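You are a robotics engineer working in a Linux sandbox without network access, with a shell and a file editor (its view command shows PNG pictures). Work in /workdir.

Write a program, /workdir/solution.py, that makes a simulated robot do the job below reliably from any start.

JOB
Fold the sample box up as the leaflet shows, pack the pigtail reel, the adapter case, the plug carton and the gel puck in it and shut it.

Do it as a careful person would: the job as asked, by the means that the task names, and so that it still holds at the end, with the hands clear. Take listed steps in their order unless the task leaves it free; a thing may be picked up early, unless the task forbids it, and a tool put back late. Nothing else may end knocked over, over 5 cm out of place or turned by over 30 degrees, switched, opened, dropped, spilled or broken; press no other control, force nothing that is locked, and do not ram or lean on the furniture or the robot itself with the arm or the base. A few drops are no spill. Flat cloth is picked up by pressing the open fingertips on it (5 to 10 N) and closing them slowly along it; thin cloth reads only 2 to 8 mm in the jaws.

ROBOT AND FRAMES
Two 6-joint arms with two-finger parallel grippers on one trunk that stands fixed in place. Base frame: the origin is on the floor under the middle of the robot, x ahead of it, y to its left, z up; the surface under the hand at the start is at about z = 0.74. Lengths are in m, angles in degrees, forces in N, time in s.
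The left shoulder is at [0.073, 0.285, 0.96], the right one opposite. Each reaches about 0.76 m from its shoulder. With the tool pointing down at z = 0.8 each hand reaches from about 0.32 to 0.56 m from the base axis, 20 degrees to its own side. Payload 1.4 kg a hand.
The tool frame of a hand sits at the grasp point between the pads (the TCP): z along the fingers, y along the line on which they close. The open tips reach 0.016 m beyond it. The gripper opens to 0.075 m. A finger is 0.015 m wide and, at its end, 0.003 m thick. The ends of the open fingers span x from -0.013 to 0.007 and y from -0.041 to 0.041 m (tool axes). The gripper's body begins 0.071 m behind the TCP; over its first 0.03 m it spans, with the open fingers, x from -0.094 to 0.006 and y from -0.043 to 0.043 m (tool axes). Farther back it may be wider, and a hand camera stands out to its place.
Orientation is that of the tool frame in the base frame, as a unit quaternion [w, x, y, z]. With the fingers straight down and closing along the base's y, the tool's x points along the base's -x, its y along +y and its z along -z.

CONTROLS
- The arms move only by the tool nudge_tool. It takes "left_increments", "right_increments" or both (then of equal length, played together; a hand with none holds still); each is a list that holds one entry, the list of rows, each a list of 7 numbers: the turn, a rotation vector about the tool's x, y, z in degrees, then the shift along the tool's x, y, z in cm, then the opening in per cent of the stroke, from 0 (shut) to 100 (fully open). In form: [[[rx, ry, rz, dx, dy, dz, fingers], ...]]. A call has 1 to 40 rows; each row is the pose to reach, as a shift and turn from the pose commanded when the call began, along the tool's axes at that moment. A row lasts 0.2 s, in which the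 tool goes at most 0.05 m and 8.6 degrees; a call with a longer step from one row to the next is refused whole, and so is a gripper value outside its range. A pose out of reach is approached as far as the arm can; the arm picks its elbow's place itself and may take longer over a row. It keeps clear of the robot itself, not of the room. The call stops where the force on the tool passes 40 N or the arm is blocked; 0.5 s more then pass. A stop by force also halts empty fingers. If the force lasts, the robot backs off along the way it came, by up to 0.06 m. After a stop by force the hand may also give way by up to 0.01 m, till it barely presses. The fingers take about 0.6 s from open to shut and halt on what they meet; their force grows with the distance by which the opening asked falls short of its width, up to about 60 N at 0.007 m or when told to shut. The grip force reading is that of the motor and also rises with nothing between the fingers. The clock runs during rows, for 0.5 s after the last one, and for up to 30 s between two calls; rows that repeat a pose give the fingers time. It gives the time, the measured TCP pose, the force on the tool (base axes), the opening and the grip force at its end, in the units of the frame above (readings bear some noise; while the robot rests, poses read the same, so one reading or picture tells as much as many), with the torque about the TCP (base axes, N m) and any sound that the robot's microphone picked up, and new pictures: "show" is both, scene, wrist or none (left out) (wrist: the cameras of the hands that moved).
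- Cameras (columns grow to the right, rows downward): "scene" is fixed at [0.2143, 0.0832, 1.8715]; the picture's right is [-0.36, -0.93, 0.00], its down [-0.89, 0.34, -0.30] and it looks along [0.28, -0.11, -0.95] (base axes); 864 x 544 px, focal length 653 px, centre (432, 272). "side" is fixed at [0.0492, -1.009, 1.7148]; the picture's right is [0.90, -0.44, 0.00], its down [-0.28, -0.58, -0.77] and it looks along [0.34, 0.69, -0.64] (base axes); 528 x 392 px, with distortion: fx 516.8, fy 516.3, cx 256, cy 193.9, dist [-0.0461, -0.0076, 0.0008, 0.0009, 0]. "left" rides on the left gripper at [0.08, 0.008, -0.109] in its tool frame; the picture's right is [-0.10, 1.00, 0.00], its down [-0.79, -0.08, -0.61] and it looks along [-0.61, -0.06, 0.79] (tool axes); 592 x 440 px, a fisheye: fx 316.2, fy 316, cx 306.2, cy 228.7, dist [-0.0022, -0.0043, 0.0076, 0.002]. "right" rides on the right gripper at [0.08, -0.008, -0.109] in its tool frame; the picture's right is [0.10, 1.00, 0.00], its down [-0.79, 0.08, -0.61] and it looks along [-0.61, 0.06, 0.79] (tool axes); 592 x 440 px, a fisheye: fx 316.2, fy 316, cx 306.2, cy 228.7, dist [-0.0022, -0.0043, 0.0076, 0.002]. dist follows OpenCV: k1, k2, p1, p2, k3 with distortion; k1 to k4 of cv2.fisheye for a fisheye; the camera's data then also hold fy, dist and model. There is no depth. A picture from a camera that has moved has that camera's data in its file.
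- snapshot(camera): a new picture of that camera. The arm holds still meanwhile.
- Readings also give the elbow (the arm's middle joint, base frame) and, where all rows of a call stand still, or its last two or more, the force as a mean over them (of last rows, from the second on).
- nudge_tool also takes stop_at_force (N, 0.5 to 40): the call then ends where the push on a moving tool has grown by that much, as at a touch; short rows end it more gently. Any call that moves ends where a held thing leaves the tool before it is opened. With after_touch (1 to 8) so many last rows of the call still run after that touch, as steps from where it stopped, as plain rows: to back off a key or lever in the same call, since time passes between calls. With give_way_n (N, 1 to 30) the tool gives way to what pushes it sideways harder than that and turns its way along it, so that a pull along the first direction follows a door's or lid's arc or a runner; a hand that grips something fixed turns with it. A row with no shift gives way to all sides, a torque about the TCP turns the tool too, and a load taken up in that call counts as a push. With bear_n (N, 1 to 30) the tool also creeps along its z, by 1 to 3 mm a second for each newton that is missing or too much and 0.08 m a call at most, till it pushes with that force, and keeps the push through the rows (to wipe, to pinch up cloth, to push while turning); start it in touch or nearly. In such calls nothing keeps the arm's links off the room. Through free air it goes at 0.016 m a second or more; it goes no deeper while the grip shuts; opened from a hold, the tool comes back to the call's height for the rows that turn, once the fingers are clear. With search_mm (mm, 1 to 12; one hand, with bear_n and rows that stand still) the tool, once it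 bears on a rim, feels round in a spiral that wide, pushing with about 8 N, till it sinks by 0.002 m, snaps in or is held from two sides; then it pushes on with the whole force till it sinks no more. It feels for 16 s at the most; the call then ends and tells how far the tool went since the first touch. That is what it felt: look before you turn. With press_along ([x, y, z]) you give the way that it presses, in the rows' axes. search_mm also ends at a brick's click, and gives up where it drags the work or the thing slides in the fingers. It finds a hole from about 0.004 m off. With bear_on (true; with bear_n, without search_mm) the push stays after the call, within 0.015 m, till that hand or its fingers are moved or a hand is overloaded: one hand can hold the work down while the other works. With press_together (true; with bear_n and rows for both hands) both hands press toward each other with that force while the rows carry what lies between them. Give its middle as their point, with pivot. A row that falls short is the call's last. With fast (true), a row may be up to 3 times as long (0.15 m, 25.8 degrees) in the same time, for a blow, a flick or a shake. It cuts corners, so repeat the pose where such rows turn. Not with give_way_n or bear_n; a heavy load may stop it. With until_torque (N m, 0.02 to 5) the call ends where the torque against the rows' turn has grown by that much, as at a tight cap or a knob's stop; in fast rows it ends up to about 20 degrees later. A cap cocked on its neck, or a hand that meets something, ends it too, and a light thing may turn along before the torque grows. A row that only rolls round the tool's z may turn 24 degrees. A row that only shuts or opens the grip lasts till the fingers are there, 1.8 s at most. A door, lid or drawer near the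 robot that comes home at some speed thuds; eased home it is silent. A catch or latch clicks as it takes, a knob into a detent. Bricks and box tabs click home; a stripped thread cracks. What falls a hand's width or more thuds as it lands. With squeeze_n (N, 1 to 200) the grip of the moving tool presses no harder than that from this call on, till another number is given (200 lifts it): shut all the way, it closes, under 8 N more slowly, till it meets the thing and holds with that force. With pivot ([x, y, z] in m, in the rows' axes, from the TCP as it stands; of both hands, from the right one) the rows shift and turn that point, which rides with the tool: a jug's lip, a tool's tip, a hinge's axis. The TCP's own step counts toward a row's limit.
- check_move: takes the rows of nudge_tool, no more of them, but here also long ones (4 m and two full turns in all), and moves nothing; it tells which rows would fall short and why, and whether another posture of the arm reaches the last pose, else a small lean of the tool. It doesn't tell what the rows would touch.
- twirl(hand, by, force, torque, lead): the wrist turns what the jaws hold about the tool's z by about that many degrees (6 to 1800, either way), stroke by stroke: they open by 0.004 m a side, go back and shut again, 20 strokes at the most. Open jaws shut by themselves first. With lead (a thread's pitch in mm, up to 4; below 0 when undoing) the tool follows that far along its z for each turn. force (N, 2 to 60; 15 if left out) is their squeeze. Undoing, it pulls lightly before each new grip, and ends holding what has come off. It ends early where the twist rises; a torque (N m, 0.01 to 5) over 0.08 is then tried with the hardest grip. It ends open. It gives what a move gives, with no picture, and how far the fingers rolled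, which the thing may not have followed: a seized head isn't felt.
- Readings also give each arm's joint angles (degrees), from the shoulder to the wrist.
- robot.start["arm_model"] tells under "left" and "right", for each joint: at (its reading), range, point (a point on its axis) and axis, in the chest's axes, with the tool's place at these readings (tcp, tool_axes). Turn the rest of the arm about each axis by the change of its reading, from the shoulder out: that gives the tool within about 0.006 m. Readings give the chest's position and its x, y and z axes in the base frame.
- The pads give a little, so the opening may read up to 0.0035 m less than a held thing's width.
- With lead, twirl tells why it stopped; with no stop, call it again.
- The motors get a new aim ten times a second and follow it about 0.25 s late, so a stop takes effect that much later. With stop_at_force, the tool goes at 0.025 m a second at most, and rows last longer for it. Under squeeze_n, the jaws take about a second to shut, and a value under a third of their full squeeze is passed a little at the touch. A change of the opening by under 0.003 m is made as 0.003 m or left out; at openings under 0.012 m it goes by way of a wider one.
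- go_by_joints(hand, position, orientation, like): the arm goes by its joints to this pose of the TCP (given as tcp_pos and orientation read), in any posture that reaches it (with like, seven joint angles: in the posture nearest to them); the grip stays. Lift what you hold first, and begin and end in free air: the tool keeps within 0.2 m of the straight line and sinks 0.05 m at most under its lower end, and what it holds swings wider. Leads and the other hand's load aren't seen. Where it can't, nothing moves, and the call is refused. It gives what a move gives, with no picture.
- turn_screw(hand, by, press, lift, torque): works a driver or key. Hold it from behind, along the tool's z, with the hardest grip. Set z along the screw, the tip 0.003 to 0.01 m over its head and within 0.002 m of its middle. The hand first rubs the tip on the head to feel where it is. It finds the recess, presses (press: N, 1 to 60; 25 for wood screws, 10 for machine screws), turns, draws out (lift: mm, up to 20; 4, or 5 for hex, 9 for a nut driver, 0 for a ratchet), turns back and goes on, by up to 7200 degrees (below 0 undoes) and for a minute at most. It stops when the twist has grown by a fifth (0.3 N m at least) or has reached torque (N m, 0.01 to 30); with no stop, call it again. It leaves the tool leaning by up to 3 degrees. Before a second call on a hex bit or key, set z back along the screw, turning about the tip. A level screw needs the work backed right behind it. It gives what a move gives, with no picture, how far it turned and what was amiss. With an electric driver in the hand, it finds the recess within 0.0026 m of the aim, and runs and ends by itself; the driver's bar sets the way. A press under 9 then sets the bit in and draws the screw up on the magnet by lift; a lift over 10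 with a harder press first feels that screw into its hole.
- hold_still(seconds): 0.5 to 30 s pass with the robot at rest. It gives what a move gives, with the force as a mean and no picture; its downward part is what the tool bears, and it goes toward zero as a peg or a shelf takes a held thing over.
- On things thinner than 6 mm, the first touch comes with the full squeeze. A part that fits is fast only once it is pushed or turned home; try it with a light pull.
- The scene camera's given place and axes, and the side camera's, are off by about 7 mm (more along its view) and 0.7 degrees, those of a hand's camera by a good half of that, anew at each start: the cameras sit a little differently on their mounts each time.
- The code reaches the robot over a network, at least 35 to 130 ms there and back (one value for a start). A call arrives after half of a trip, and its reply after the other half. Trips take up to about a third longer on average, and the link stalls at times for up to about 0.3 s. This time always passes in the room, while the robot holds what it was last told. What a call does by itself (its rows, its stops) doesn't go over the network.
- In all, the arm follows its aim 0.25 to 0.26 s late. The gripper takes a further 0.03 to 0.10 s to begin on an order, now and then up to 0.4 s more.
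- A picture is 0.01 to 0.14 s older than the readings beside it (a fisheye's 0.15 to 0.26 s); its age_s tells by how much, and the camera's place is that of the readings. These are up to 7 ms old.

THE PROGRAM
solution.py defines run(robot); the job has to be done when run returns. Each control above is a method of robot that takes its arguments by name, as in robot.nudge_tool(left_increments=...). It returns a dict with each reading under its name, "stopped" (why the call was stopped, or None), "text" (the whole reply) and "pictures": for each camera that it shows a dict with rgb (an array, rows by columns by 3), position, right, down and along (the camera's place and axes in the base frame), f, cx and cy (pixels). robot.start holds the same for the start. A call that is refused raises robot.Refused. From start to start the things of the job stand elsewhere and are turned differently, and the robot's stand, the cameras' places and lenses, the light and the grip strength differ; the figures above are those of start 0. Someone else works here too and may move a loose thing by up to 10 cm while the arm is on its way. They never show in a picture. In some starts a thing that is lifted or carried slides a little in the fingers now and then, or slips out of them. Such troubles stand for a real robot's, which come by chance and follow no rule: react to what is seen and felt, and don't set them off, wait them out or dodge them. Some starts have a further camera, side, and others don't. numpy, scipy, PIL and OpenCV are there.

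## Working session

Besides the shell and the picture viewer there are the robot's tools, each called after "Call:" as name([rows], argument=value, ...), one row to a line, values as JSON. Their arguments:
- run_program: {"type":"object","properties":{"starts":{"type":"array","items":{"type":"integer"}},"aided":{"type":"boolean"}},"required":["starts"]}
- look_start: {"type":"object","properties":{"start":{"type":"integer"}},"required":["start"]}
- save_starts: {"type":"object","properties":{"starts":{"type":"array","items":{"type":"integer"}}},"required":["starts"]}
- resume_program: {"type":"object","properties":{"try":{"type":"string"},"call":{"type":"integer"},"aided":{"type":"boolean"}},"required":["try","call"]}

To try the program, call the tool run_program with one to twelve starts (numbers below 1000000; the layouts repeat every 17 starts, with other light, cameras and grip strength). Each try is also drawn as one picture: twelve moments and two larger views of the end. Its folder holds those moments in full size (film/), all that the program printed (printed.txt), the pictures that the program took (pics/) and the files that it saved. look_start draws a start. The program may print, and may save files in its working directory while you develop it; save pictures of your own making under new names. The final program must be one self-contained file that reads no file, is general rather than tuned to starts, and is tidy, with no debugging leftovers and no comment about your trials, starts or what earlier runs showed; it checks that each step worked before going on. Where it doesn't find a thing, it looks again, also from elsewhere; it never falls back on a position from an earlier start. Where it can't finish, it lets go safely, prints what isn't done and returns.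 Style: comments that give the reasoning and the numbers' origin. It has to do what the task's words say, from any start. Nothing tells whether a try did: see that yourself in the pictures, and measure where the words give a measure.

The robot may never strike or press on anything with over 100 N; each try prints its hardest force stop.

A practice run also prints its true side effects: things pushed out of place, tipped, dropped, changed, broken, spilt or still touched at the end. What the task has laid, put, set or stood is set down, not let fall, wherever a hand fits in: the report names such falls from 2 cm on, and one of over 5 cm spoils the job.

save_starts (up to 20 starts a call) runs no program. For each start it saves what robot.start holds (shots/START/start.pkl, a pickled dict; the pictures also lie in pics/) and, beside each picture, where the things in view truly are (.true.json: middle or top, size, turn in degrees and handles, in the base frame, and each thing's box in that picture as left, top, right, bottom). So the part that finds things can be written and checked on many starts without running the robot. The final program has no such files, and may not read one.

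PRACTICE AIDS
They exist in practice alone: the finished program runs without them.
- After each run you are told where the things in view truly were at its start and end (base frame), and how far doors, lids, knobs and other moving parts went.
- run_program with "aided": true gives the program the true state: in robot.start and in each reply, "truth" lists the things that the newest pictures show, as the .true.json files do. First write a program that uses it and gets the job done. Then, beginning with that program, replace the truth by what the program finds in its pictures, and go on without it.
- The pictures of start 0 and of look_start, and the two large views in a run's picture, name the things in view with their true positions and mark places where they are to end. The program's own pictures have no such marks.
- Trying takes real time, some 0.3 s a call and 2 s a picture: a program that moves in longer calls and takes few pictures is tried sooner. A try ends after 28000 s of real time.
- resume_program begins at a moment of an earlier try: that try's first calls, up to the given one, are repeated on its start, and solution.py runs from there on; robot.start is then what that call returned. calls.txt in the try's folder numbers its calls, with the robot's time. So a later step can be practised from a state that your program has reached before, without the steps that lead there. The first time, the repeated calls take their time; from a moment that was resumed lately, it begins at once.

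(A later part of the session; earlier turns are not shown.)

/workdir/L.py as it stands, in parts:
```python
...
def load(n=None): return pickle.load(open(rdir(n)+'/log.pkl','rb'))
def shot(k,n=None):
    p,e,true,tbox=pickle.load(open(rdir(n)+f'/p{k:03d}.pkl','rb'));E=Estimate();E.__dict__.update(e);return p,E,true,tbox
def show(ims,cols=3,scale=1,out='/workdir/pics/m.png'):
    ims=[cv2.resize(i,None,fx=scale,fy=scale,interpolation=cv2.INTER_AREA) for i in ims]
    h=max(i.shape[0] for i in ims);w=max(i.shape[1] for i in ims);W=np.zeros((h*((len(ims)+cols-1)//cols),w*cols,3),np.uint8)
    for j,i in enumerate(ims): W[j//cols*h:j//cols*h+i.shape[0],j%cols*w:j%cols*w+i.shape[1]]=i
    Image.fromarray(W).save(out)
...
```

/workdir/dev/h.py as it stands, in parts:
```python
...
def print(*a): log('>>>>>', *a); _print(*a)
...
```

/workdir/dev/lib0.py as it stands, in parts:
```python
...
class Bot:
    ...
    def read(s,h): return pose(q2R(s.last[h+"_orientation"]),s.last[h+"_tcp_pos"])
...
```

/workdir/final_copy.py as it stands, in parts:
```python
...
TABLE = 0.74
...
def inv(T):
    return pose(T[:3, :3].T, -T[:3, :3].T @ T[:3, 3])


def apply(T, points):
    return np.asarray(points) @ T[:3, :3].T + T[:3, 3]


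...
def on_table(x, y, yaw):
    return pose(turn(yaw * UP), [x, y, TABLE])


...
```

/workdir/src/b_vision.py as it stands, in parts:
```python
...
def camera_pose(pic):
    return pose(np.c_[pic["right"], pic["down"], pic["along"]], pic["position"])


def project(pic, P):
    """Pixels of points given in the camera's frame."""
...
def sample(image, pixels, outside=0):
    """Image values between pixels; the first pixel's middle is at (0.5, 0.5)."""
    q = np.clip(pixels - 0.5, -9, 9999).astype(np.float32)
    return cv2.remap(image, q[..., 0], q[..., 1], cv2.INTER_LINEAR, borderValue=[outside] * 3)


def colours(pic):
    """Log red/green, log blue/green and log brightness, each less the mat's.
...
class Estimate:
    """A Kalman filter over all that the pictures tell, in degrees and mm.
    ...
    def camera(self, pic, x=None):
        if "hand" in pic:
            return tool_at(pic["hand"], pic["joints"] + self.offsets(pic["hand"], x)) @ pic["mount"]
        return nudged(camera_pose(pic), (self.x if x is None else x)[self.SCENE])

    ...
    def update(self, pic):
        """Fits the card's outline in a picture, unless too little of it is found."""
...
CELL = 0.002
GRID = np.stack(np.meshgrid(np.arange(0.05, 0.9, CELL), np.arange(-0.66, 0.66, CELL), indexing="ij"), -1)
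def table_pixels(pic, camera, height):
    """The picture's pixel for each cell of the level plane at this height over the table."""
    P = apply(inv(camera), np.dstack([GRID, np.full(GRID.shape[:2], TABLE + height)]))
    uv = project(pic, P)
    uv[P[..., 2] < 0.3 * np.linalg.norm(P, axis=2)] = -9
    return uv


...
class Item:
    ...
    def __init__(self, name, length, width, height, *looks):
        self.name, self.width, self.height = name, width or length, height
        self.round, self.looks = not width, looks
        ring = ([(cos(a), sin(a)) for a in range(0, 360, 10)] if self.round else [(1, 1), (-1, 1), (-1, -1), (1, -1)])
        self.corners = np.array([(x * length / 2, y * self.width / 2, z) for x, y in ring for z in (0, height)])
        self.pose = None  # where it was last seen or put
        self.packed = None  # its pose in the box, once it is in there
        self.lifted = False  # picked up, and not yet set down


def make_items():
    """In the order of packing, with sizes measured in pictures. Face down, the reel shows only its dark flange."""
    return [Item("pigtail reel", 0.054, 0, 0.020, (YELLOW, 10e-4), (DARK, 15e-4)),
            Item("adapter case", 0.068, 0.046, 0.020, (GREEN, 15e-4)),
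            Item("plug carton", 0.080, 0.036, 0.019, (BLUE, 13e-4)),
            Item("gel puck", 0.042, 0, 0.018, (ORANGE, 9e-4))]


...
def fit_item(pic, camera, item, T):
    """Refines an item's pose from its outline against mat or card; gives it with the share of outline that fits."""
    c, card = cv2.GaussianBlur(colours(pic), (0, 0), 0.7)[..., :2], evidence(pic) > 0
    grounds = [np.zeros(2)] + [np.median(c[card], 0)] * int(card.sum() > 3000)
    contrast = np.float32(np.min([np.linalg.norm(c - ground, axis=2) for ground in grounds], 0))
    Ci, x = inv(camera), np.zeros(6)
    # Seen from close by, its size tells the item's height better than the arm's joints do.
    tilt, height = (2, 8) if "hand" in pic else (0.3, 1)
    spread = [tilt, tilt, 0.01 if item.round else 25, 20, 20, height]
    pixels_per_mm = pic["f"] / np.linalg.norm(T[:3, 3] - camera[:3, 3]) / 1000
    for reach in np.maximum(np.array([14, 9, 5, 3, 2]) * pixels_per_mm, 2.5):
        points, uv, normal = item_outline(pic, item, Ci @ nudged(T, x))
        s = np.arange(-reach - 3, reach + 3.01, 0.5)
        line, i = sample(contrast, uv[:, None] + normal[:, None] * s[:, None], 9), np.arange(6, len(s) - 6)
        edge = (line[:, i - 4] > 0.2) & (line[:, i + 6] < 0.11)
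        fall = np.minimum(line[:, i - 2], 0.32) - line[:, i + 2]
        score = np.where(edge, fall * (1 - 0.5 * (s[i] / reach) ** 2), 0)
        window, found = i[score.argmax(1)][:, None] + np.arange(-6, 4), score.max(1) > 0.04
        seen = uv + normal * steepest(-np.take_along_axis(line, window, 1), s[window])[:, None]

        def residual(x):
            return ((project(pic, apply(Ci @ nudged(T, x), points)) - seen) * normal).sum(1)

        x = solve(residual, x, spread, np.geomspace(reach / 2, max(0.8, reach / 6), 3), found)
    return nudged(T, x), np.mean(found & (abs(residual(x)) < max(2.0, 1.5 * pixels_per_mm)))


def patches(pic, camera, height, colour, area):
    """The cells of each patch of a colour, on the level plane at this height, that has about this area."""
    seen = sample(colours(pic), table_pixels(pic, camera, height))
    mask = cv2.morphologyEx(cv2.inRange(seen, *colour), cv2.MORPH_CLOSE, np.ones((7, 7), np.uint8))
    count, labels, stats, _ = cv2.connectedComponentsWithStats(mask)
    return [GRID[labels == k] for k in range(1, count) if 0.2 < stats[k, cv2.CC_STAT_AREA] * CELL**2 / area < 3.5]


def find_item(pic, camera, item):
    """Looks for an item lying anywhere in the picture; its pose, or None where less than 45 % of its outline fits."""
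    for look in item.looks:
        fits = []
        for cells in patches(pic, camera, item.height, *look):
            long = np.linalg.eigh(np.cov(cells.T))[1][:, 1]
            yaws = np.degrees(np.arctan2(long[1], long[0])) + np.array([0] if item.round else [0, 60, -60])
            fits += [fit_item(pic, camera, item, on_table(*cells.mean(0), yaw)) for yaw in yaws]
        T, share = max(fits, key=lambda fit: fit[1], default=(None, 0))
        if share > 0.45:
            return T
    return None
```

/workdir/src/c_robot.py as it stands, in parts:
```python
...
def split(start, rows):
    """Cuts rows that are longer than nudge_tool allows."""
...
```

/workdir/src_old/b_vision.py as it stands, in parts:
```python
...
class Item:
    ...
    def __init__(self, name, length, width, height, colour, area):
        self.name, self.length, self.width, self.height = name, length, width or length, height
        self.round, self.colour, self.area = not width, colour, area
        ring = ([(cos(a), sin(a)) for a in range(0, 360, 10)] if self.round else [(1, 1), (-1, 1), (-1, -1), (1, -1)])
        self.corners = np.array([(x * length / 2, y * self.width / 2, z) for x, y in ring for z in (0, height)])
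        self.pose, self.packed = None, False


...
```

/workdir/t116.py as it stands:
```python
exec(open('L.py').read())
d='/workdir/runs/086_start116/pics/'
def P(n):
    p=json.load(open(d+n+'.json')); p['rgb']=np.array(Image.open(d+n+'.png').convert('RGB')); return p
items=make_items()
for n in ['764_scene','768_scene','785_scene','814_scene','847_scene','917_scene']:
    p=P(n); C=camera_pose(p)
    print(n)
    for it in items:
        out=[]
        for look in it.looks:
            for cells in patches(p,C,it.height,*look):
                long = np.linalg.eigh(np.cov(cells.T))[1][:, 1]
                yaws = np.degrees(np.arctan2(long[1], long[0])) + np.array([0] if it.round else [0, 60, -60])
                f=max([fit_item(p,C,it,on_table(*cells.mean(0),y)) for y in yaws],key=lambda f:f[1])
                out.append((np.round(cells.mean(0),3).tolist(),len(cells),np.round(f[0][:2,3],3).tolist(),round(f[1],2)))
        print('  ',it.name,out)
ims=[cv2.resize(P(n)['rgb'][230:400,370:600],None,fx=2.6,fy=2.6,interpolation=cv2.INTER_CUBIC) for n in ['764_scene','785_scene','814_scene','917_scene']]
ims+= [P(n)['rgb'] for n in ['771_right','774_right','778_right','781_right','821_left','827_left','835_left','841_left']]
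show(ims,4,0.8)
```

```bash
cd /workdir && cat src/a_geom.py | sed -n 1,160p; cat summ dl rl2; ls dev
```

```text
"""Folds the sample box as its leaflet shows, packs the four items into it and shuts it.

The items are first set aside to make room. Each crease is then bent well past its place, since the card springs
back, and the box is turned on the mat in between so that the wrists can follow. A Kalman filter fits the
outline of a jointed model of the box to every picture; it thereby also learns by how much the soft arms and
the cameras stand off their readings. Each step ends with a look from a distance, and is repeated if need be.
"""
import copy
import re
from collections import namedtuple
from contextlib import suppress

import cv2
import numpy as np
from scipy.spatial import KDTree
from scipy.spatial.transform import Rotation

# ---------------------------------------------------------------- geometry
# Lengths are in m, angles in degrees, poses are 4 x 4 matrices.

TABLE = 0.74
HANDS = ("left", "right")
OTHER = {"left": "right", "right": "left"}
SIDE = {"left": 1, "right": -1}  # the sign of y at that hand's shoulder
X, Y, UP = np.eye(3)
ZERO = np.zeros(3)


def sin(a):
    return np.sin(np.radians(a))


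def cos(a):
    return np.cos(np.radians(a))


def unit(v):
    return np.asarray(v, float) / np.linalg.norm(v)


def wrap(a, period=360):
    return (a + period / 2) % period - period / 2


def turn(vector):
    """Rotation matrix of a rotation vector."""
    return cv2.Rodrigues(np.radians(np.asarray(vector, float)))[0]


def turn_of(R):
    return np.degrees(Rotation.from_matrix(R[:3, :3]).as_rotvec())


def pose(R=np.eye(3), p=ZERO):
    T = np.eye(4)
    T[:3, :3], T[:3, 3] = R, p
    return T


def shift(p):
    return pose(p=p)


def inv(T):
    return pose(T[:3, :3].T, -T[:3, :3].T @ T[:3, 3])


def apply(T, points):
    return np.asarray(points) @ T[:3, :3].T + T[:3, 3]


def about(point, vector):
    """The motion that turns by a rotation vector about a point."""
    R = turn(vector)
    return pose(R, point - R @ point)


def on_table(x, y, yaw):
    return pose(turn(yaw * UP), [x, y, TABLE])


def yaw_of(T):
    return np.degrees(np.arctan2(T[1, 0], T[0, 0]))


def between(A, B, t):
    return pose(A[:3, :3] @ turn(t * turn_of(inv(A) @ B)), (1 - t) * A[:3, 3] + t * B[:3, 3])


# ---------------------------------------------------------------- the arms
# Link lengths and joint ranges are those of robot.start["arm_model"], in closed form.

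LOW = np.array([-148, -88, 2, -88, 2, -118.0])
HIGH = np.array([173, 118, 175, 88, 178, 118.0])
UPPER, FORE, KINK, NECK = 0.264, 0.2523, 13.76, 0.074
WRIST = np.array([-0.044, 0, -0.1664])  # where the last two axes meet, in the tool frame
TIP = np.array([0.001, 0, 0.016])  # the middle of the fingers' ends
STROKE = 0.075


def shoulder(hand):
    return np.array([0.06, 0.3 * SIDE[hand], 0.96])


def links(hand, q):
    """Shoulder, elbow, forearm's end, wrist, the axes of the neck between them, tool pose."""
    s = -SIDE[hand]
    A = turn(s * q[0] * UP)
    S = shoulder(hand) + 0.02 * A[:, 0]
    E = S + UPPER * A @ turn(q[1] * Y)[:, 2]
    F = E + FORE * A @ turn((q[1] + q[2] - KINK) * Y)[:, 2]
    N = A @ turn((q[1] + q[2] + q[3]) * Y)
    W = F + NECK * N[:, 2]
    R = N @ turn(s * (q[4] - 90) * X) @ turn(s * q[5] * UP)
    return S, E, F, W, N, pose(R, W - R @ WRIST)


def tool_at(hand, q):
    return links(hand, q)[-1]


def joints(hand, T):
    """Joint angles for a tool pose, and how far the tightest is from its limit (< 0: out of reach)."""
    s = -SIDE[hand]
    W = apply(T, WRIST) - shoulder(hand)
    az = np.arctan2(W[1], W[0])
    M = turn(-np.degrees(az) * UP) @ T[:3, :3]
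    pitch = np.arctan2(M[0, 2], M[2, 2]) % (2 * np.pi)
    r = np.hypot(W[0], W[1]) - 0.02 - NECK * np.sin(pitch)
    z = W[2] - NECK * np.cos(pitch)
    d = np.hypot(r, z)
    bend = np.arccos(np.clip((d * d - UPPER**2 - FORE**2) / (2 * UPPER * FORE), -1, 1))
    q2 = np.arctan2(r, z) - np.arctan2(FORE * np.sin(bend), UPPER + FORE * np.cos(bend))
    q3 = bend + np.radians(KINK)
    q5 = np.pi / 2 + s * np.arcsin(np.clip(-M[1, 2], -1, 1))
    q = np.degrees([s * az, q2, q3, pitch - q2 - q3, q5, s * np.arctan2(M[1, 0], M[1, 1])])
    return q, min((q - LOW).min(), (HIGH - q).min(), (UPPER + FORE - d) * 1000)


def torques(hand, q, point, push):
    """Joint torques that make a point of the tool push with this force and torque (six numbers)."""
    s = -SIDE[hand]
    S, E, F, W, N, T = links(hand, q)
    axes = np.array([s * UP, N[:, 1], N[:, 1], N[:, 1], s * N[:, 0], s * T[:3, 2]])
    return np.cross(axes, apply(T, point) - [shoulder(hand), S, E, F, W, W]) @ push[:3] + axes @ push[3:]


def finger(side, gap):
    """The end of one finger's pad, in the tool frame."""
    return TIP + side * gap / 2 * Y


def tool(z, camera, place, point=TIP):
    """The tool pose with the fingers along z, the camera towards `camera` and `point` at `place`."""
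    z = unit(z)
    x = unit(camera - z * (z @ camera))
    R = np.c_[x, np.cross(z, x), z]
    return pose(R, place - R @ point)
#!/bin/bash
# summ N : troubles and last mark of the last N runs
for d in $(ls -d /workdir/runs/*|tail -$1); do echo "## $(basename $d) $(grep '=== mark' $d/log.txt | tail -1 | cut -c10-)"
awk '{ if (match($0,/^\[[0-9]+\]/)) n=substr($0,1,RLENGTH); if ($0 ~ /^=== mark/) m=$3; if ($0 ~ /^>>>>>|Error|Trouble:|has moved/) print m, n, substr($0,1,120); else if ($0 ~ /!!|\] near / && $0 !~ /held thing left|heard: click|again False|near (2[5-9]|3[0-9])|anchor/) print m, substr($0,1,150); if ($0 ~ /\] lack/) k++ }' $d/log.txt | head -${2:-14}; done
#!/bin/bash
d=$(ls -d /workdir/runs/*|tail -1); echo $d; grep -v "look \|near \|carry heights" $d/log.txt | sed -E "s/box [0-9. -]+ y-?[0-9]+ t0 e\[[^]]*\]-?[0-9]+.*//; s/'size': [^]]*\], //; s/, 'foot.*//; s/ [lr] tip.*//" | cut -c1-150 | head -${1:-50}
#!/bin/bash
# rl2 RUN [lines]: the roll's log with misses
grep "\] roll\|squeezed\|dragged\|>>>\|click" /workdir/runs/$1/log.txt | grep -v "held thing" | sed -E 's/box [0-9. -]+ y-?[0-9]+ t0 //; s/ e\[[^]]*\]-?[0-9]+//; s/(miss\[[^]]*\])\[[^]]*\]/\1/; s/(=-?[0-9]+)\/-?[0-9]+/\1/g; s/ [ES][-+]+=[0-9]+//g; s/box [0-9. -]+ y-?[0-9]+//; s/  +/ /g; s/\[ /[/g' | cut -c1-110 | head -${2:-30}
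aid0.py
box0.py
cam0.py
clear.py
e1.py
e10.py
e11.py
e2.py
e3.py
e4.py
e5.py
e6.py
e7.py
e8.py
e9.py
f1.py
f2.py
f3.py
f4.py
f5.py
fin0.py
g1.py
g2.py
g3.py
g4.py
h.py
kin0.py
lib0.py
p1.py
```

```bash
cd /workdir && sed -n 400,820p src/e_fold.py
```

```text
    let_up(rig, OTHER[hand])


# ---------------------------------------------------------------- steps 4 and 5: the front wall

def tilted(rig, angle):
    """The box with its front lifted, resting on the end of the flat lid."""
    return rig.estimate.box() @ about(0.3 * Y, -angle * X)


def take_front(rig, G):
    """The right hand tilts the box, so that the left one can take the flat front wall."""
    held = take_wall(rig, "right", ("side", 1), [tilted(rig, 0), tilted(rig, 15)])
    grip = frames(rig.estimate.angles())["side", 1] @ held
    rig.go("right", *[Leg(tilted(rig, a) @ grip) for a in (3, 7, 11, 15)])
    try:
        T = rig.arms["right"].pose() @ inv(grip) @ frames(rig.estimate.angles())["front"] @ G
        travel(rig, "left", T @ shift(-0.085 * UP), 0.06)
        check_card(rig, "right")
        rig.go("left", Leg(T, step=0.015))
        shut_on_card(rig, "left", Leg(T))
    except Trouble:
        let_go(rig, ["left"])
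        rig.go("right", Leg(tilted(rig, 0) @ grip, step=0.012))
        raise
    unhand(rig, "right", 0.025, 0.04)
    park(rig, "right")
    rig.go("left", bending(rig, G, "front", 0.15)(30, spring("front", 30))._replace(step=0.012))
    rig.estimate.expect("front", 30, 4)


def raise_front(rig):
    top = 94  # the ears stop the wall at 92 degrees
    place_box(rig, LID_RIGHT)
    park(rig, "left")
    places = [rig.place_of("front", {"front": a}) for a in (30, 60, top)] + [tilted(rig, 15)]
    # The fingers flare to one side, and have to pass between the ears.
    G = plan_pinch("left", places, (0, -0.109), Y, range(-10, 11, 5)) @ shift(0.008 * X)
    if rig.angle("front") < 22:
        take_front(rig, G)
    else:
        pinch(rig, "left", "front", G, 0.065)
    crease_over(rig, "left", "front", top, bending(rig, G, "front", 0.15))
    follow_grip(rig, "left", "front", G)
    unhand(rig, "left", 0.065, 0.04)


def curl_front(rig):
    """Of two creases in a row only one ever yields, since it grows softer as it does.

    The fingertips lie on the narrow top strip, so that the top crease is the one; the grip is light, so
    that a card taken too deep slides out as far as it must."""
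    def angles(roll):
        return {"front": np.interp(roll, (0, 20), (51, 45)), "top": roll}

    def leg(roll, torque):
        """A push straight down on the top crease keeps that torque off the front wall's foot."""
        T = rig.place_of("inner", angles(roll)) @ G
        return turning(T, rig.place_of("top", angles(roll)), "top", torque, 1 + 15 * torque)

    top = 92
    place_box(rig, LID_RIGHT)
    G = plan_pinch("left", [rig.place_of("inner", angles(roll)) for roll in (0, top / 2, top)],
                   (0, -0.1225), Y, range(-20, 21, 5))
    pinch(rig, "left", "top", G, 0.052)
    crease_over(rig, "left", "top", top, leg, squeeze_n=25, sliding=True)
    rig.estimate.expect("front", 45, 8)
    follow_grip(rig, "left", "inner", G)
    unhand(rig, "left", 0.052, 0.04)


def from_front(rig, tilt, outer, width, push=(0, 0), **more):
    """The left hand's leg with its outer fingertip at a point of the box and the inner one `width` from it.

    The hand leans out over the front wall by `tilt`, and the fingers push inward and upward."""
    B, z = rig.estimate.box(), Y * sin(tilt) - UP * cos(tilt)
    T = B @ tool(z, X, outer + width / 2 * np.cross(X, z))
    return Leg(T, width, B[:3, :3] @ np.array([0, *push]), 0.008)._replace(**more)


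def astride_front(rig, tilt, width, height, push=(0, 0), front=90, clear=0.0, **more):
    """The outer fingertip is on the front wall, at a height over its foot."""
    outer = apply(frames({"front": front})["front"], [0, -0.0765 - height, -clear])
    return from_front(rig, tilt, outer, width, push, **more)


# Tilt, width, height and push that keep the inner fingertip some 30 mm down the inner wall, while first the
# top crease and then the inner one fold over the ears. The pushes are the creases' own.
ROLL = ((58, 0.048, 0.03, (5, -1)), (46, 0.048, 0.028, (4, -4)), (34, 0.046, 0.025, (3, -6)),
        (23, 0.043, 0.022, (2, -8)), (13, 0.04, 0.018, (2, -9)), (4, 0.033, 0.015, (3, -7)),
        (-2, 0.026, 0.014, (4, -3)))
# The creases' angles once the tabs are in, from where the slots lie.
LOCKED = {"front": 89.5, "top": 82, "inner": 98, ("side", -1): 89, ("side", 1): 89, ("ear", -1, -1): 90,
          ("ear", 1, -1): 90}


def roll_front(rig):
    """With the jaws wide open, one finger first stands the front wall up.

    They close with the hand lying so flat and high that the other one passes 0.01 m over the inner wall's edge."""
    def before():
        return astride_front(rig, 62, STROKE, 0.031, front=min(60, rig.angle("front")), clear=0.012).pose

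    place_box(rig, LID_RIGHT)
    press(rig, "right", (0, 0.06), 22, 35)
    travel(rig, "left", before(), STROKE)
    home_in(rig, "left", before, 0.003)
    rig.go("left", astride_front(rig, 62, STROKE, 0.031, (3, 2), front=65, wait=2),
           astride_front(rig, 64, STROKE, 0.031, (5, 2), front=80),
           astride_front(rig, 66, STROKE, 0.031, (6, 1), wait=2))
    rig.note("roll stand", "left")
    rig.go("left", *[astride_front(rig, 66, width, 0.031, (6, 0)) for width in (0.068, 0.061, 0.054, 0.047)],
           sliding=True, squeeze_n=25)
    rig.note("roll close", "left")
    for stage in ROLL:
        rig.go("left", astride_front(rig, *stage, wait=2), sliding=True, squeeze_n=25)
        rig.note(f"roll {stage[0]}", "left")
        if rig.reply["left_finger_force"] > 13:  # twice what the creases take
            raise Trouble("a finger has met the inner wall's edge")
    if rig.arms["left"].pose()[2, 3] - rig.arms["left"].aimed_pose()[2, 3] > 0.014:
        raise Trouble("the inner wall doesn't get past the ears")
    seat_tabs(rig)
    let_up(rig, "right")


def tabs_home(rig):
    """Nothing else in this job clicks."""
    return rig.clicks >= 2


def seat_tabs(rig):
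    """The tabs scrape over the base to their slots and click in when the inner wall is drawn down by 1 mm.

    Rolling the shut hand moves one pad against the other: outward it lifts the inner wall, so that the
    tabs don't jam on the way, and inward it draws that wall down."""
    def squeeze(tilt, width, force, down=1, wait=4):
        leg = astride_front(rig, tilt, width, 0.014, (2, -down), gap=0, wait=wait)
        rig.go("left", leg, sliding=True, squeeze_n=force)

    squeeze(2, 0.018, 40)
    for force in (30, 40, 50):
        squeeze(6, 0.012, 40)
        squeeze(6, 0.01, 200, wait=8)
        squeeze(-2, 0.01, force)
        rig.note("squeezed", "left")
        if not 0.006 < rig.arms["left"].gap_read < 0.015:
            raise Trouble("the two walls don't lie flat between the fingers")
        for tilt, down in ((-8, 8), (-14, 12), (-19, 16), (-24, 20)):
            if not tabs_home(rig):
                squeeze(tilt, 0.012, force, down)
                rig.note(f"dragged {tilt}", "left")
        rig.go("left", astride_front(rig, 0, 0.01, 0.014, (0, -3), gap=0), sliding=True, squeeze_n=10)
        if tabs_home(rig):
            break
    else:
        raise Trouble("the tabs haven't clicked into their slots")
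    for crease, angle in LOCKED.items():
        rig.estimate.expect(crease, angle, 1)
    rig.estimate.box_touched()
    unhand(rig, "left", 0.035)


# ---------------------------------------------------------------- steps 6 and 7: back wall, wings and flap

def raise_back(rig):
    """The tray is tipped over the back wall, which stays flat on the table, as far as the arm reaches."""
    def tipped(angle):
        return rig.estimate.box() @ about(PANELS["back"][1], -angle * X)

    def leg(angle, torque):
        """Pressed down so hard, the back wall bears the torque within its own height and spares the lid's crease."""
        return turning(tipped(angle) @ grip, rig.estimate.box(), "back", -torque, 3 + 15 * torque)

    top = 86
    place_box(rig, LID_RIGHT)
    park(rig, "left")
    G = take_wall(rig, "right", "front", [tipped(a) for a in (0, 45, top)])
    grip = frames(rig.estimate.angles())["front"] @ G
    rig.estimate.expect("back", 0, 1)
    crease_over(rig, "right", "back", top, leg, back_to=0)
    follow_grip(rig, "right", "front", G)
    rig.estimate.expect("back", 36, 6)
    unhand(rig, "right", 0.025)


def leaning(x, y, yaw, tilt):
    """A place of the box with its back lifted off the table."""
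    return on_table(x, y, yaw) @ about(-0.078 * Y, tilt * X)


# How the left hand offers each wing to the right one, whose wrist then has room for the whole fold.
OFFERED = {-1: leaning(0.42, 0.02, 130, 12), 1: leaning(0.46, -0.01, 152, 16)}


def fold_wing(rig, s):
    """The right hand takes the wing from its far end, where its body passes over the lid."""
    wing, top = ("wing", s), 150

    def grip(slant):
        return tool(-Y * cos(slant) - s * X * sin(slant), -s * X, np.array([0.116 * s, 0.231, CARD / 2]))

    def leg(angle, torque):
        P = rig.place_of(wing, {wing: angle})
        return turning(P @ G, P, wing, torque, 0)

    G = grip(easiest("right", range(10, 31, 5), cost=lambda slant: -slant / 4, poses_of=lambda slant: [
        rig.place_of(wing, {wing: a}) @ grip(slant) for a in np.linspace(rig.angle(wing), top, 7)]))
    pinch(rig, "right", wing, G, 0.022)
    crease_over(rig, "right", wing, top, leg)
    check_card(rig, "right")
    unhand(rig, "right", 0.06)


def fold_flap(rig):
    """The flap is left springy, since only its rub on the front wall holds the lid shut."""
    def place(angle):
        """Towards the end the arm has to bear the lid down a little."""
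        return rig.place_of("flap", {"flap": angle, "back": rig.angle("back") - np.interp(angle, (50, top), (0, 10))})

    def leg(angle, torque):
        return turning(place(angle) @ G, place(angle), "flap", torque, 0)

    top = 100
    G = plan_pinch("right", [place(a) for a in np.linspace(rig.angle("flap"), top, 4)], (0, 0.279), -Y)
    pinch(rig, "right", "flap", G, 0.024)
    crease_over(rig, "right", "flap", top, leg)
    check_card(rig, "right")
    unhand(rig, "right", 0.025)


def wing_done(rig, s):
    return rig.angle(("wing", s)) > 80


def flap_done(rig):
    return rig.angle("flap") > 42


def fold_lid_edges(rig):
    """The left hand holds the box by its front wall all the while, and leaves it ready for packing."""
    def offer(B):
        rig.go("left", Leg(B @ grip, push=-3 * UP, step=0.008))
        check_card(rig, "left")
        rig.estimate.put_box(rig.arms["left"].pose() @ inv(grip), 4, 2, lying=False)
        for crease in ("back", "lid"):
            rig.estimate.expect(crease, rig.angle(crease), 3)
        rig.look("left")

    park(rig, "right")
    G = take_wall(rig, "left", "front", [rig.estimate.box(), *OFFERED.values(), LID_RAISED, PACKING])
    grip = frames(rig.estimate.angles())["front"] @ G
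    try:
        for s in (-1, 1):
            if not wing_done(rig, s):
                offer(OFFERED[s])
                fold_wing(rig, s)
        if not flap_done(rig):
            offer(LID_RAISED)
            fold_flap(rig)
    except Trouble:
        let_go(rig, ["right"])
        rig.go("left", Leg(LID_RAISED @ grip, step=0.008))
        raise
    finally:
        park(rig, "right")
    offer(LID_RAISED)
    bring(rig, "left", "front", G, PACKING)
    unhand(rig, "left", 0.025)


# ---------------------------------------------------------------- step 8: the lid

def rise(rig):
    """The angle by which the lid stands open."""
    return 180 - rig.angle("back") - rig.angle("lid")


def from_behind(rig, tilt, upper, gap, push=ZERO, **more):
    """The right hand's leg with its upper fingertip at a point of the box, leaning back by `tilt`.

    The flatter the hand lies, the more it has to point away from the robot for the wrist's sake."""
    B, R = rig.estimate.box(), turn(-np.interp(tilt, (35, 70), (8, 40)) * UP)
    z = turn(np.interp(tilt, (35, 70), (8, 0)) * Y) @ R @ (-Y * sin(tilt) - UP * cos(tilt))
    T = B @ tool(z, R @ X, upper, finger(1, gap))
    return Leg(T, gap, B[:3, :3] @ push, 0.012, at=finger(1, gap))._replace(**more)


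def under_lid(rig, back, lid, tilt, gap=0.0, force=0.0, along=0.055, clear=0.0, **more):
    """The upper fingertip pushes on the lid's outside, so far along from its hinge."""
    F = frames({"back": back, "lid": lid})["lid"]
    return from_behind(rig, tilt, apply(F, [0, 0.1213 + along, -0.001 - clear]), gap, force * F[:3, 2], **more)


def brace(rig, force=0.0, clear=0.0, height=0.034, **more):
    """The right hand's shut fingers back the box up."""
    return from_behind(rig, 35, np.array([0, 0.083 + clear, height]), 0, -force * Y, **more)


def cradle(rig, rising, flap, push=(0, 0), clear=0.0, back=86, **more):
    """The left hand has the lid's front corner between its fingertips, one on the lid, one 26 mm down the flap."""
    F, tilt = frames({"back": back, "lid": 180 - back - rising, "flap": flap}), np.clip(56 - rising, 10, 35)
    outer, normal = apply(F["flap"], [0, 0.2905, -clear]), F["lid"][:3, 2]
    width = (apply(F["lid"], [0, 0.26, -clear]) - outer) @ normal / ((Y * cos(tilt) + UP * sin(tilt)) @ normal)
    return from_front(rig, tilt, outer, width, push, step=0.006)._replace(**more)


def on_lid(rig, rising, tilt, width, push=(0, 0), **more):
    """The left hand's inner fingertip bears on the lid, 20 mm from its front edge."""
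    inner = apply(frames({"back": 86, "lid": 94 - rising})["lid"], [0, 0.2445, 0])
    return from_front(rig, tilt, inner - width * (Y * cos(tilt) + UP * sin(tilt)), width, push, **more)


def swing_lid(rig):
    """The right hand brings the lid over until its wings have slid in behind the sides.

    The left one holds the front wall down, and then only backs it up, out of the flap's way."""
    back, lid = rig.angle("back"), rig.angle("lid")
    park(rig, "right")
    G = take_wall(rig, "left", "front", way_to(rig, LID_RAISED))
    bring(rig, "left", "front", G, LID_RAISED)
    rig.go("left", Leg(rig.arms["left"].aimed_pose(), push=-6 * UP))
    rig.look("left")
    if back + lid < 60:
        travel(rig, "right", under_lid(rig, back, lid, 70, along=0.17, clear=0.03).pose, 0)
        rig.go("right", under_lid(rig, back, lid, 70, along=0.1, clear=0.015),
               under_lid(rig, back + 12, lid, 70, along=0.075, clear=0.006), under_lid(rig, 62, lid + 2, 68, 0, 1.5),
               under_lid(rig, 75, lid + 5, 66, 0.01, 2))
    else:
        travel(rig, "right", under_lid(rig, back, lid, 66, clear=0.04).pose, 0)
        rig.go("right", under_lid(rig, back, lid, 66))
    rig.go("right", under_lid(rig, 91, max(10, lid - 10), 63, 0.025, 3), under_lid(rig, 92, 26, 56, 0.04, 4))
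    rig.note("lid up", "right")
    rig.go("left", astride_front(rig, 0, 0.01, 0.022, gap=0), astride_front(rig, 0, 0.03, 0.03, (3, 0), wait=1),
           astride_front(rig, 25, 0.033, 0.033, (3, 0)), astride_front(rig, 55, 0.035, 0.036, (3, 0)),
           astride_front(rig, 55, 0.018, 0.036, (3, 0)), sliding=True)
    for lid, tilt, gap in ((40, 48, 0.05), (50, 42, 0.055), (58, 37, 0.058), (65, 33, 0.06)):
        rig.go("right", under_lid(rig, 91, lid, tilt, gap, 4, wait=1), sliding=True)
        rig.note(f"lid {lid}", "right")
    rig.go("right", under_lid(rig, 90, 63, 34, 0.06, 2), sliding=True)
    rig.go("left", astride_front(rig, 55, 0.018, 0.036, clear=0.045), astride_front(rig, 45, 0.03, 0.1, clear=0.045),
           sliding=True)
    rig.estimate.expect("back", 89, 3)
    rig.estimate.expect("lid", 66, 5)
    rig.estimate.box_touched(4, 2)
    rig.look("left", each("lid", 35, 85))


def tuck_flap(rig):
    """The left hand folds the flap in past the front wall and lowers the lid, while the right one backs the box up."""
    def near():
        return cradle(rig, rise(rig), rig.angle("flap"), clear=0.008, back=rig.angle("back"))

    def backed(leg, force):
        rig.move({"left": [leg._replace(wait=2)], "right": [brace(rig, force, wait=2)]}, sliding=True)
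        rig.note("tuck", "left", "right")

    rig.go("left", near()._replace(pose=shift(0.02 * UP) @ near().pose, step=0.015), near())
    home_in(rig, "left", lambda: near().pose)
    flap = rig.angle("flap")
    rig.go("left", cradle(rig, rise(rig), flap + 8, (1, -1), back=rig.angle("back")),
           cradle(rig, 22, flap + 10, (1, -2)), sliding=True)
    away = shift(0.02 * UP + 0.03 * rig.estimate.box()[:3, 1]) @ rig.arms["right"].aimed_pose()
    rig.go("right", Leg(rig.arms["right"].aimed_pose()), Leg(away), brace(rig, 0, 0.02, 0.07), brace(rig, 0, 0.01),
           brace(rig, 1), sliding=True)
    backed(cradle(rig, 22, 80, (2.5, -2)), 1.5)
    backed(cradle(rig, 22, 100, (4, -1.5)), 3)
    for crease, angle, spread in (("back", 86, 3), ("lid", 72, 4), ("flap", 100, 10)):
        rig.estimate.expect(crease, angle, spread)
    rig.estimate.box_touched(4, 2)
    rig.look("left")
    # The flap's edge clears the front wall from 97 degrees on, and is behind it from a rise of 13 degrees down.
    backed(cradle(rig, 21, 110, (4, -1.5)), 3)
    backed(cradle(rig, 15, 108, (4, -2)), 3)
    # The hand rolls, so that the outer fingertip stays 12 mm over the front wall and can't hook into it.
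    backed(on_lid(rig, 10, 24, 0.026, (3, -3)), 3)
    backed(on_lid(rig, 6, 6, 0.027, (1, -4)), 1)
    backed(on_lid(rig, 2, -12, 0.028, (0, -4)), 0)
    rig.move({"left": [on_lid(rig, 2, -12, 0.028), on_lid(rig, 22, 0, 0.028)],
              "right": [brace(rig, 0, 0.01), brace(rig, 0, 0.04, 0.06)]}, sliding=True)
    for crease, angle in (("back", 86), ("lid", 88), ("flap", 88)):
        rig.estimate.expect(crease, angle, 3)
    rig.estimate.box_touched(4, 2)
    rig.look("left", each("lid", 44, 94))


def press_lid(rig):
    """Presses harder and harder until the lid lies level with the walls, where the flap stands on the base."""
    park(rig, "right")
    travel(rig, "left", on_lid(rig, rise(rig) + 12, 8, 0).pose, 0)
    home_in(rig, "left", lambda: on_lid(rig, rise(rig) + 12, 8, 0).pose, 0.004)
    for down in (4, 6, 9, 12):
        leg = on_lid(rig, 0, 8, 0, (0, -down), wait=3)
        rig.go("left", leg)
        if rig.arms["left"].pose()[2, 3] < leg.pose[2, 3] - 0.001:
            break
    rig.call("hold_still", seconds=4)
    rig.note(f"shut {down}", "left")
    sunk = rig.arms["left"].pose()[2, 3] < leg.pose[2, 3] + 0.005
    rig.go("left", on_lid(rig, 0, 8, 0), on_lid(rig, 15, 8, 0))
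    if not sunk:
        raise Trouble("the lid won't go down")
    for crease, angle in (("back", 86), ("lid", 94), ("flap", 85)):
        rig.estimate.expect(crease, angle, 1.5)


def shut_lid(rig):
    """Takes the lid on from wherever it stands; below 13 degrees only a tucked flap can be holding it."""
    if rise(rig) > 55:
        swing_lid(rig)
    elif rise(rig) > 13:
        travel(rig, "right", brace(rig, 0, 0.02, 0.07).pose, 0)
        travel(rig, "left", shift(0.03 * UP) @ cradle(rig, rise(rig), rig.angle("flap"), clear=0.008).pose)
    if rise(rig) > 13:
        tuck_flap(rig)
    if rise(rig) > 13:
        raise Trouble("the flap hasn't stayed in")
    press_lid(rig)
```

```bash
cd /workdir && for s in 115 116 118; do echo == $s; head -5 runs/086_start$s/calls.txt; grep -n -i "stop\|force" runs/086_start$s/calls.txt | head; done; df -h /workdir | tail -1; nproc; ls shots | wc -l
```

```text
== 115
1 2.8 s nudge_tool
2 4.6 s nudge_tool
3 4.7 s snapshot
4 5.8 s hold_still
5 5.9 s snapshot
== 116
1 2.0 s nudge_tool
2 4.6 s nudge_tool
3 4.7 s snapshot
4 5.8 s hold_still
5 5.9 s snapshot
== 118
1 2.2 s nudge_tool
2 4.8 s nudge_tool
3 4.8 s snapshot
4 5.9 s hold_still
5 5.9 s snapshot
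/dev/vda        252G   13G   69G  16% /
2
17
```

```bash
cd /workdir && cp -r src src_v1 && cp final_copy.py final_v1.py && python3 - <<'E'
s=open('src/b_vision.py').read()
old=s[s.index('def patches(pic, camera, height, colour, area):'):s.index('def find_item(pic, camera, item):')]
new='''def patches(pic, camera, item, colour, area):
    """The cells of each patch of a colour, on the level of an item's top, that has about this area.

    In a coarse picture the label cuts the colour in two, so pieces within the item's length count as one."""
    seen = sample(colours(pic), table_pixels(pic, camera, item.height))
    mask = cv2.morphologyEx(cv2.inRange(seen, *colour), cv2.MORPH_CLOSE, np.ones((7, 7), np.uint8))
    _, labels, stats, middles = cv2.connectedComponentsWithStats(mask)
    sizes = stats[:, cv2.CC_STAT_AREA] * CELL**2 / area
    pieces = np.flatnonzero((sizes > 0.06) & (sizes < 3.5))
    groups = {tuple(pieces[np.linalg.norm(middles[pieces] - middles[k], axis=1) * CELL < item.length]) for k in pieces}
    return [GRID[np.isin(labels, group)] for group in sorted(groups) if 0.2 < sizes[list(group)].sum() < 3.5]


'''
s=s.replace(old,new).replace('patches(pic, camera, item.height, *look)','patches(pic, camera, item, *look)')
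s=s.replace('self.name, self.width, self.height = name, width or length, height','self.name, self.length, self.width, self.height = name, length, width or length, height')
s=s.replace('grounds = [np.zeros(2)] + [np.median(c[card], 0)] * int(card.sum() > 3000)','grounds = [np.zeros(2), np.median(c[card], 0)] if card.sum() > 3000 else [np.zeros(2)]')
open('src/b_vision.py','w').write(s)
E
sed -i 's/patches(p,C,it.height,\*look)/patches(p,C,it,*look)/' t116.py && python3 t116.py | grep -v puck | cut -c1-220
ls -d runs/0[6-8]* | tr '\n' ' '; ls runs/080*/p*.pkl | wc -l
```

```text
764_scene
   pigtail reel [([0.365, 0.014], 227, [0.366, 0.013], np.float64(0.7)), ([0.366, 0.014], 179, [0.366, 0.013], np.float64(0.7)), ([0.895, 0.14], 363, [0.895, 0.14], np.float64(0.0))]
   adapter case [([0.411, 0.068], 403, [0.413, 0.069], np.float64(0.91))]
   plug carton [([0.413, -0.018], 140, [0.417, -0.016], np.float64(0.81))]
768_scene
   pigtail reel [([0.365, 0.014], 227, [0.366, 0.014], np.float64(0.57)), ([0.368, 0.013], 191, [0.365, 0.014], np.float64(0.59)), ([0.895, 0.162], 269, [0.895, 0.162], np.float64(0.0))]
   adapter case [([0.411, 0.068], 402, [0.413, 0.069], np.float64(0.87))]
   plug carton [([0.414, -0.018], 139, [0.417, -0.016], np.float64(0.81))]
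785_scene
   pigtail reel [([0.364, 0.014], 224, [0.365, 0.014], np.float64(0.68)), ([0.366, 0.014], 172, [0.365, 0.014], np.float64(0.61)), ([0.895, 0.161], 279, [0.895, 0.161], np.float64(0.0))]
   adapter case [([0.411, 0.068], 409, [0.412, 0.07], np.float64(0.74))]
   plug carton [([0.414, -0.018], 140, [0.416, -0.019], np.float64(0.72))]
814_scene
   pigtail reel [([0.364, 0.014], 222, [0.365, 0.014], np.float64(0.7)), ([0.371, 0.008], 235, [0.365, 0.014], np.float64(0.7)), ([0.895, 0.138], 371, [0.895, 0.138], np.float64(0.0))]
   adapter case [([0.411, 0.068], 409, [0.412, 0.069], np.float64(0.76))]
   plug carton [([0.412, -0.018], 143, [0.412, -0.02], np.float64(0.67))]
847_scene
   pigtail reel [([0.361, 0.016], 227, [0.361, 0.016], np.float64(0.61)), ([0.363, 0.017], 179, [0.361, 0.016], np.float64(0.73)), ([0.895, 0.14], 363, [0.895, 0.14], np.float64(0.0))]
   adapter case [([0.411, 0.068], 408, [0.412, 0.069], np.float64(0.98))]
   plug carton [([0.417, -0.014], 135, [0.415, -0.018], np.float64(0.72))]
917_scene
   pigtail reel [([0.361, 0.016], 227, [0.361, 0.016], np.float64(0.59)), ([0.363, 0.016], 177, [0.361, 0.016], np.float64(0.59)), ([0.895, 0.137], 369, [0.895, 0.137], np.float64(0.0))]
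   adapter case [([0.411, 0.068], 409, [0.411, 0.068], np.float64(0.96))]
   plug carton [([0.417, -0.016], 148, [0.417, -0.02], np.float64(0.69))]
runs/060_start8 runs/061_start0 runs/061_start1 runs/061_start2 runs/061_start3 runs/062_start0 runs/063_start0 runs/064_start0 runs/064_start1 runs/064_start2 runs/064_start3 runs/065_start3 runs/066_start3 runs/067_start3 runs/068_start3 runs/069_start1 runs/070_start1 runs/071_start0 runs/072_start4 runs/072_start5 runs/072_start6 runs/072_start7 runs/073_start6 runs/074_start5 runs/075_start4 runs/075_start5 runs/075_start6 runs/075_start7 runs/076_start7 runs/077_start3 runs/077_start4 runs/077_start5 runs/077_start6 runs/077_start9 runs/078_start5 runs/079_start3 runs/080_start10 runs/080_start11 runs/080_start12 runs/080_start5 runs/081_start13 runs/081_start14 runs/081_start15 runs/081_start16 runs/081_start29 runs/082_start15 runs/083_start15 runs/084_start15 runs/085_start102 runs/085_start103 runs/085_start104 runs/085_start105 runs/085_start106 runs/085_start107 runs/086_start108 runs/086_start109 runs/086_start110 runs/086_start111 runs/086_start112 runs/086_start113 runs/086_start114 runs/086_start115 runs/086_start116 runs/086_start117 runs/086_start118 811
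```

```bash
cd /workdir && cat > cmp_items.py <<'E'
exec(open('L.py').read())
import os, collections
OLD={}; exec(open('final_v1.py').read(),OLD)
items=make_items(); olds=OLD['make_items']()
mode=sys.argv[1]
if mode=='truth':
    tot=collections.Counter()
    for d in sorted(glob.glob('runs/08[01]_*')):
        fs=sorted(glob.glob(d+'/p*.pkl'),key=lambda f:int(f.split('/p')[-1][:-4]))
        for k,f in enumerate(fs):
            p,e,true,tbox=pickle.load(open(f,'rb'))
            if 'hand' in p and k%5: continue
            E=Estimate();E.__dict__.update(e);C=E.camera(p)
            for it,o in zip(items,olds):
                t=(true or {}).get(it.name)
                if not t or t['centre'][2]>0.757: continue
                r=[]
                for T in (OLD['find_item'](p,C,o),find_item(p,C,it)):
                    r.append('none' if T is None else 'ok' if np.linalg.norm(T[:2,3]-t['centre'][:2])<(0.035 if 'hand' in p else 0.02) else 'wrong')
                tot[('hand' if 'hand' in p else 'scene',it.name,*r)]+=1
                if r[0]!=r[1] or r[1]=='wrong': print(f,it.name,r,None if T is None else T[:2,3],t['centre'],flush=True)
    for k in sorted(tot): print(k,tot[k])
else:
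    tot=collections.Counter()
    for f in sorted(glob.glob('runs/08[56]_*/pics/*_scene.png')):
        p=json.load(open(f[:-3]+'json')); p['rgb']=np.array(Image.open(f).convert('RGB')); C=camera_pose(p)
        for it,o in zip(items,olds):
            a,b=OLD['find_item'](p,C,o),find_item(p,C,it)
            r='both none' if a is None and b is None else 'only new' if a is None else 'only old' if b is None else 'same' if np.linalg.norm(a[:2,3]-b[:2,3])<0.005 else 'differ'
            tot[it.name,r]+=1
            if r in('only old','differ'): print(f,it.name,r,a[:2,3],None if b is None else b[:2,3],flush=True)
    for k in sorted(tot): print(k,tot[k])
E
(OMP_NUM_THREADS=1 timeout 550 python3 cmp_items.py truth > c1.txt 2>&1 &); OMP_NUM_THREADS=1 timeout 550 python3 cmp_items.py scene > c2.txt 2>&1; sleep 20; tail -40 c2.txt; echo; tail -70 c1.txt
```

```text
runs/086_start114/pics/688_scene.png pigtail reel differ [0.334 0.018] [0.402 0.083]
runs/086_start116/pics/764_scene.png plug carton differ [ 0.401 -0.04 ] [ 0.417 -0.016]
runs/086_start116/pics/814_scene.png plug carton differ [0.448 0.02 ] [ 0.412 -0.02 ]
runs/086_start116/pics/847_scene.png plug carton differ [0.447 0.02 ] [ 0.415 -0.018]
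runs/086_start116/pics/882_scene.png plug carton differ [0.447 0.02 ] [ 0.417 -0.018]
runs/086_start116/pics/917_scene.png plug carton differ [0.447 0.019] [ 0.417 -0.02 ]
('adapter case', 'both none') 132
('adapter case', 'same') 186
('gel puck', 'both none') 111
('gel puck', 'same') 207
('pigtail reel', 'both none') 119
('pigtail reel', 'differ') 1
('pigtail reel', 'same') 198
('plug carton', 'both none') 93
('plug carton', 'differ') 5
('plug carton', 'only new') 3
('plug carton', 'same') 217

runs/080_start10/p427.pkl gel puck ['wrong', 'wrong'] [ 0.353 -0.379] [0.36, -0.427, 0.749]
runs/080_start10/p587.pkl gel puck ['wrong', 'wrong'] [ 0.353 -0.388] [0.36, -0.427, 0.749]
runs/080_start11/p360.pkl plug carton ['wrong', 'wrong'] [0.446 0.388] [0.471, 0.428, 0.749]
runs/080_start11/p390.pkl pigtail reel ['wrong', 'wrong'] [ 0.454 -0.611] [0.368, 0.426, 0.75]
runs/080_start11/p400.pkl gel puck ['wrong', 'wrong'] [ 0.339 -0.376] [0.348, -0.431, 0.749]
runs/080_start11/p610.pkl plug carton ['wrong', 'wrong'] [0.436 0.004] [0.423, -0.031, 0.752]
runs/080_start11/p612.pkl plug carton ['wrong', 'ok'] [ 0.411 -0.027] [0.423, -0.031, 0.752]
runs/080_start12/p089.pkl gel puck ['wrong', 'wrong'] [ 0.443 -0.35 ] [0.46, -0.429, 0.749]
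runs/080_start12/p271.pkl gel puck ['wrong', 'wrong'] [ 0.443 -0.352] [0.46, -0.429, 0.749]
runs/080_start12/p391.pkl gel puck ['wrong', 'wrong'] [ 0.444 -0.367] [0.46, -0.429, 0.749]
runs/080_start5/p047.pkl plug carton ['wrong', 'wrong'] [0.411 0.403] [0.399, 0.443, 0.749]
runs/080_start5/p523.pkl pigtail reel ['wrong', 'wrong'] [0.287 0.441] [0.297, 0.405, 0.75]
runs/081_start13/p073.pkl gel puck ['wrong', 'wrong'] [ 0.446 -0.353] [0.461, -0.423, 0.749]
runs/081_start13/p234.pkl gel puck ['wrong', 'wrong'] [ 0.452 -0.344] [0.461, -0.423, 0.749]
runs/081_start13/p465.pkl gel puck ['wrong', 'wrong'] [ 0.457 -0.363] [0.461, -0.423, 0.749]
runs/081_start13/p555.pkl plug carton ['wrong', 'wrong'] [0.453 0.471] [0.456, 0.431, 0.749]
runs/081_start13/p702.pkl adapter case ['wrong', 'wrong'] [0.418 0.086] [0.413, 0.051, 0.753]
runs/081_start14/p106.pkl gel puck ['wrong', 'wrong'] [ 0.439 -0.373] [0.457, -0.426, 0.749]
runs/081_start14/p480.pkl adapter case ['wrong', 'wrong'] [ 0.362 -0.395] [0.356, -0.43, 0.75]
runs/081_start14/p518.pkl gel puck ['wrong', 'wrong'] [ 0.447 -0.367] [0.457, -0.426, 0.749]
runs/081_start15/p112.pkl gel puck ['wrong', 'wrong'] [ 0.363 -0.387] [0.356, -0.423, 0.749]
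runs/081_start15/p383.pkl gel puck ['wrong', 'wrong'] [ 0.354 -0.367] [0.356, -0.423, 0.749]
runs/081_start15/p422.pkl gel puck ['wrong', 'wrong'] [ 0.357 -0.378] [0.356, -0.423, 0.749]
runs/081_start15/p601.pkl pigtail reel ['wrong', 'wrong'] [0.811 0.02 ] [0.352, 0.011, 0.753]
runs/081_start15/p635.pkl plug carton ['wrong', 'wrong'] [0.435 0.01 ] [0.406, -0.018, 0.752]
runs/081_start16/p032.pkl adapter case ['ok', 'none'] None [0.445, -0.138, 0.75]
runs/081_start16/p122.pkl gel puck ['wrong', 'wrong'] [ 0.37  -0.434] [0.407, -0.454, 0.749]
runs/081_start16/p307.pkl pigtail reel ['wrong', 'wrong'] [ 0.364 -0.407] [0.35, 0.426, 0.75]
runs/081_start16/p458.pkl plug carton ['wrong', 'wrong'] [0.446 0.379] [0.459, 0.435, 0.749]
runs/081_start16/p474.pkl adapter case ['wrong', 'wrong'] [ 0.376 -0.417] [0.387, -0.371, 0.75]
```

```bash
cd /workdir; tail -32 c1.txt | grep "^(" ; grep -v "'wrong', 'wrong'" c1.txt | grep "^runs"; cat > t2.py <<'E'
exec(open('L.py').read())
items=make_items()
f='runs/086_start114/pics/688_scene.png'
p=json.load(open(f[:-3]+'json')); p['rgb']=np.array(Image.open(f).convert('RGB')); C=camera_pose(p)
def rep(p,C,it):
    im=p['rgb'].copy()
    for look in it.looks:
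        for cells in patches(p,C,it,*look):
            long = np.linalg.eigh(np.cov(cells.T))[1][:, 1]
            yaws = np.degrees(np.arctan2(long[1], long[0])) + np.array([0] if it.round else [0, 60, -60])
            T,s=max([fit_item(p,C,it,on_table(*cells.mean(0),y)) for y in yaws],key=lambda f:f[1])
            print(it.name,look[1],cells.mean(0),len(cells),T[:2,3],round(s,2))
            for u in project(p,apply(inv(C),np.c_[cells,np.full(len(cells),TABLE+it.height)]))[::3]: im[int(u[1]),int(u[0])]=(255,0,255)
    return im
a=rep(p,C,items[0]); u=project(p,apply(inv(C),[0.38,0.04,0.75])).astype(int)
ims=[cv2.resize(x[u[1]-70:u[1]+70,u[0]-90:u[0]+90],None,fx=3.2,fy=3.2,interpolation=cv2.INTER_CUBIC) for x in (p['rgb'],a)]
p,E,true,tb=shot(32,'081_start16'); ims+=[p['rgb'],rep(p,E.camera(p),items[1])]
show(ims,2)
E
python3 t2.py
```

```text
('hand', 'adapter case', 'none', 'none') 243
('hand', 'adapter case', 'ok', 'none') 1
('hand', 'adapter case', 'ok', 'ok') 117
('hand', 'adapter case', 'wrong', 'wrong') 3
('hand', 'gel puck', 'none', 'none') 251
('hand', 'gel puck', 'ok', 'ok') 93
('hand', 'gel puck', 'wrong', 'wrong') 15
('hand', 'pigtail reel', 'none', 'none') 277
('hand', 'pigtail reel', 'ok', 'ok') 81
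('hand', 'pigtail reel', 'wrong', 'wrong') 5
('hand', 'plug carton', 'none', 'none') 280
('hand', 'plug carton', 'ok', 'ok') 77
('hand', 'plug carton', 'wrong', 'wrong') 6
('scene', 'adapter case', 'none', 'none') 54
('scene', 'adapter case', 'ok', 'ok') 94
('scene', 'gel puck', 'none', 'none') 95
('scene', 'gel puck', 'ok', 'ok') 53
('scene', 'pigtail reel', 'none', 'none') 58
('scene', 'pigtail reel', 'ok', 'ok') 90
('scene', 'plug carton', 'none', 'none') 33
('scene', 'plug carton', 'ok', 'ok') 114
('scene', 'plug carton', 'wrong', 'ok') 1
runs/080_start11/p612.pkl plug carton ['wrong', 'ok'] [ 0.411 -0.027] [0.423, -0.031, 0.752]
runs/081_start16/p032.pkl adapter case ['ok', 'none'] None [0.445, -0.138, 0.75]
pigtail reel 0.001 [0.343 0.02 ] 277 [0.334 0.018] 0.59
pigtail reel 0.001 [0.385 0.093] 58 [0.402 0.083] 0.64
pigtail reel 0.0015 [0.346 0.018] 167 [0.338 0.02 ] 0.48
pigtail reel 0.0015 [0.891 0.237] 1214 [0.915 0.24 ] 0.23
adapter case 0.0015 [ 0.428 -0.14 ] 321 [ 0.442 -0.137] 0.33
```

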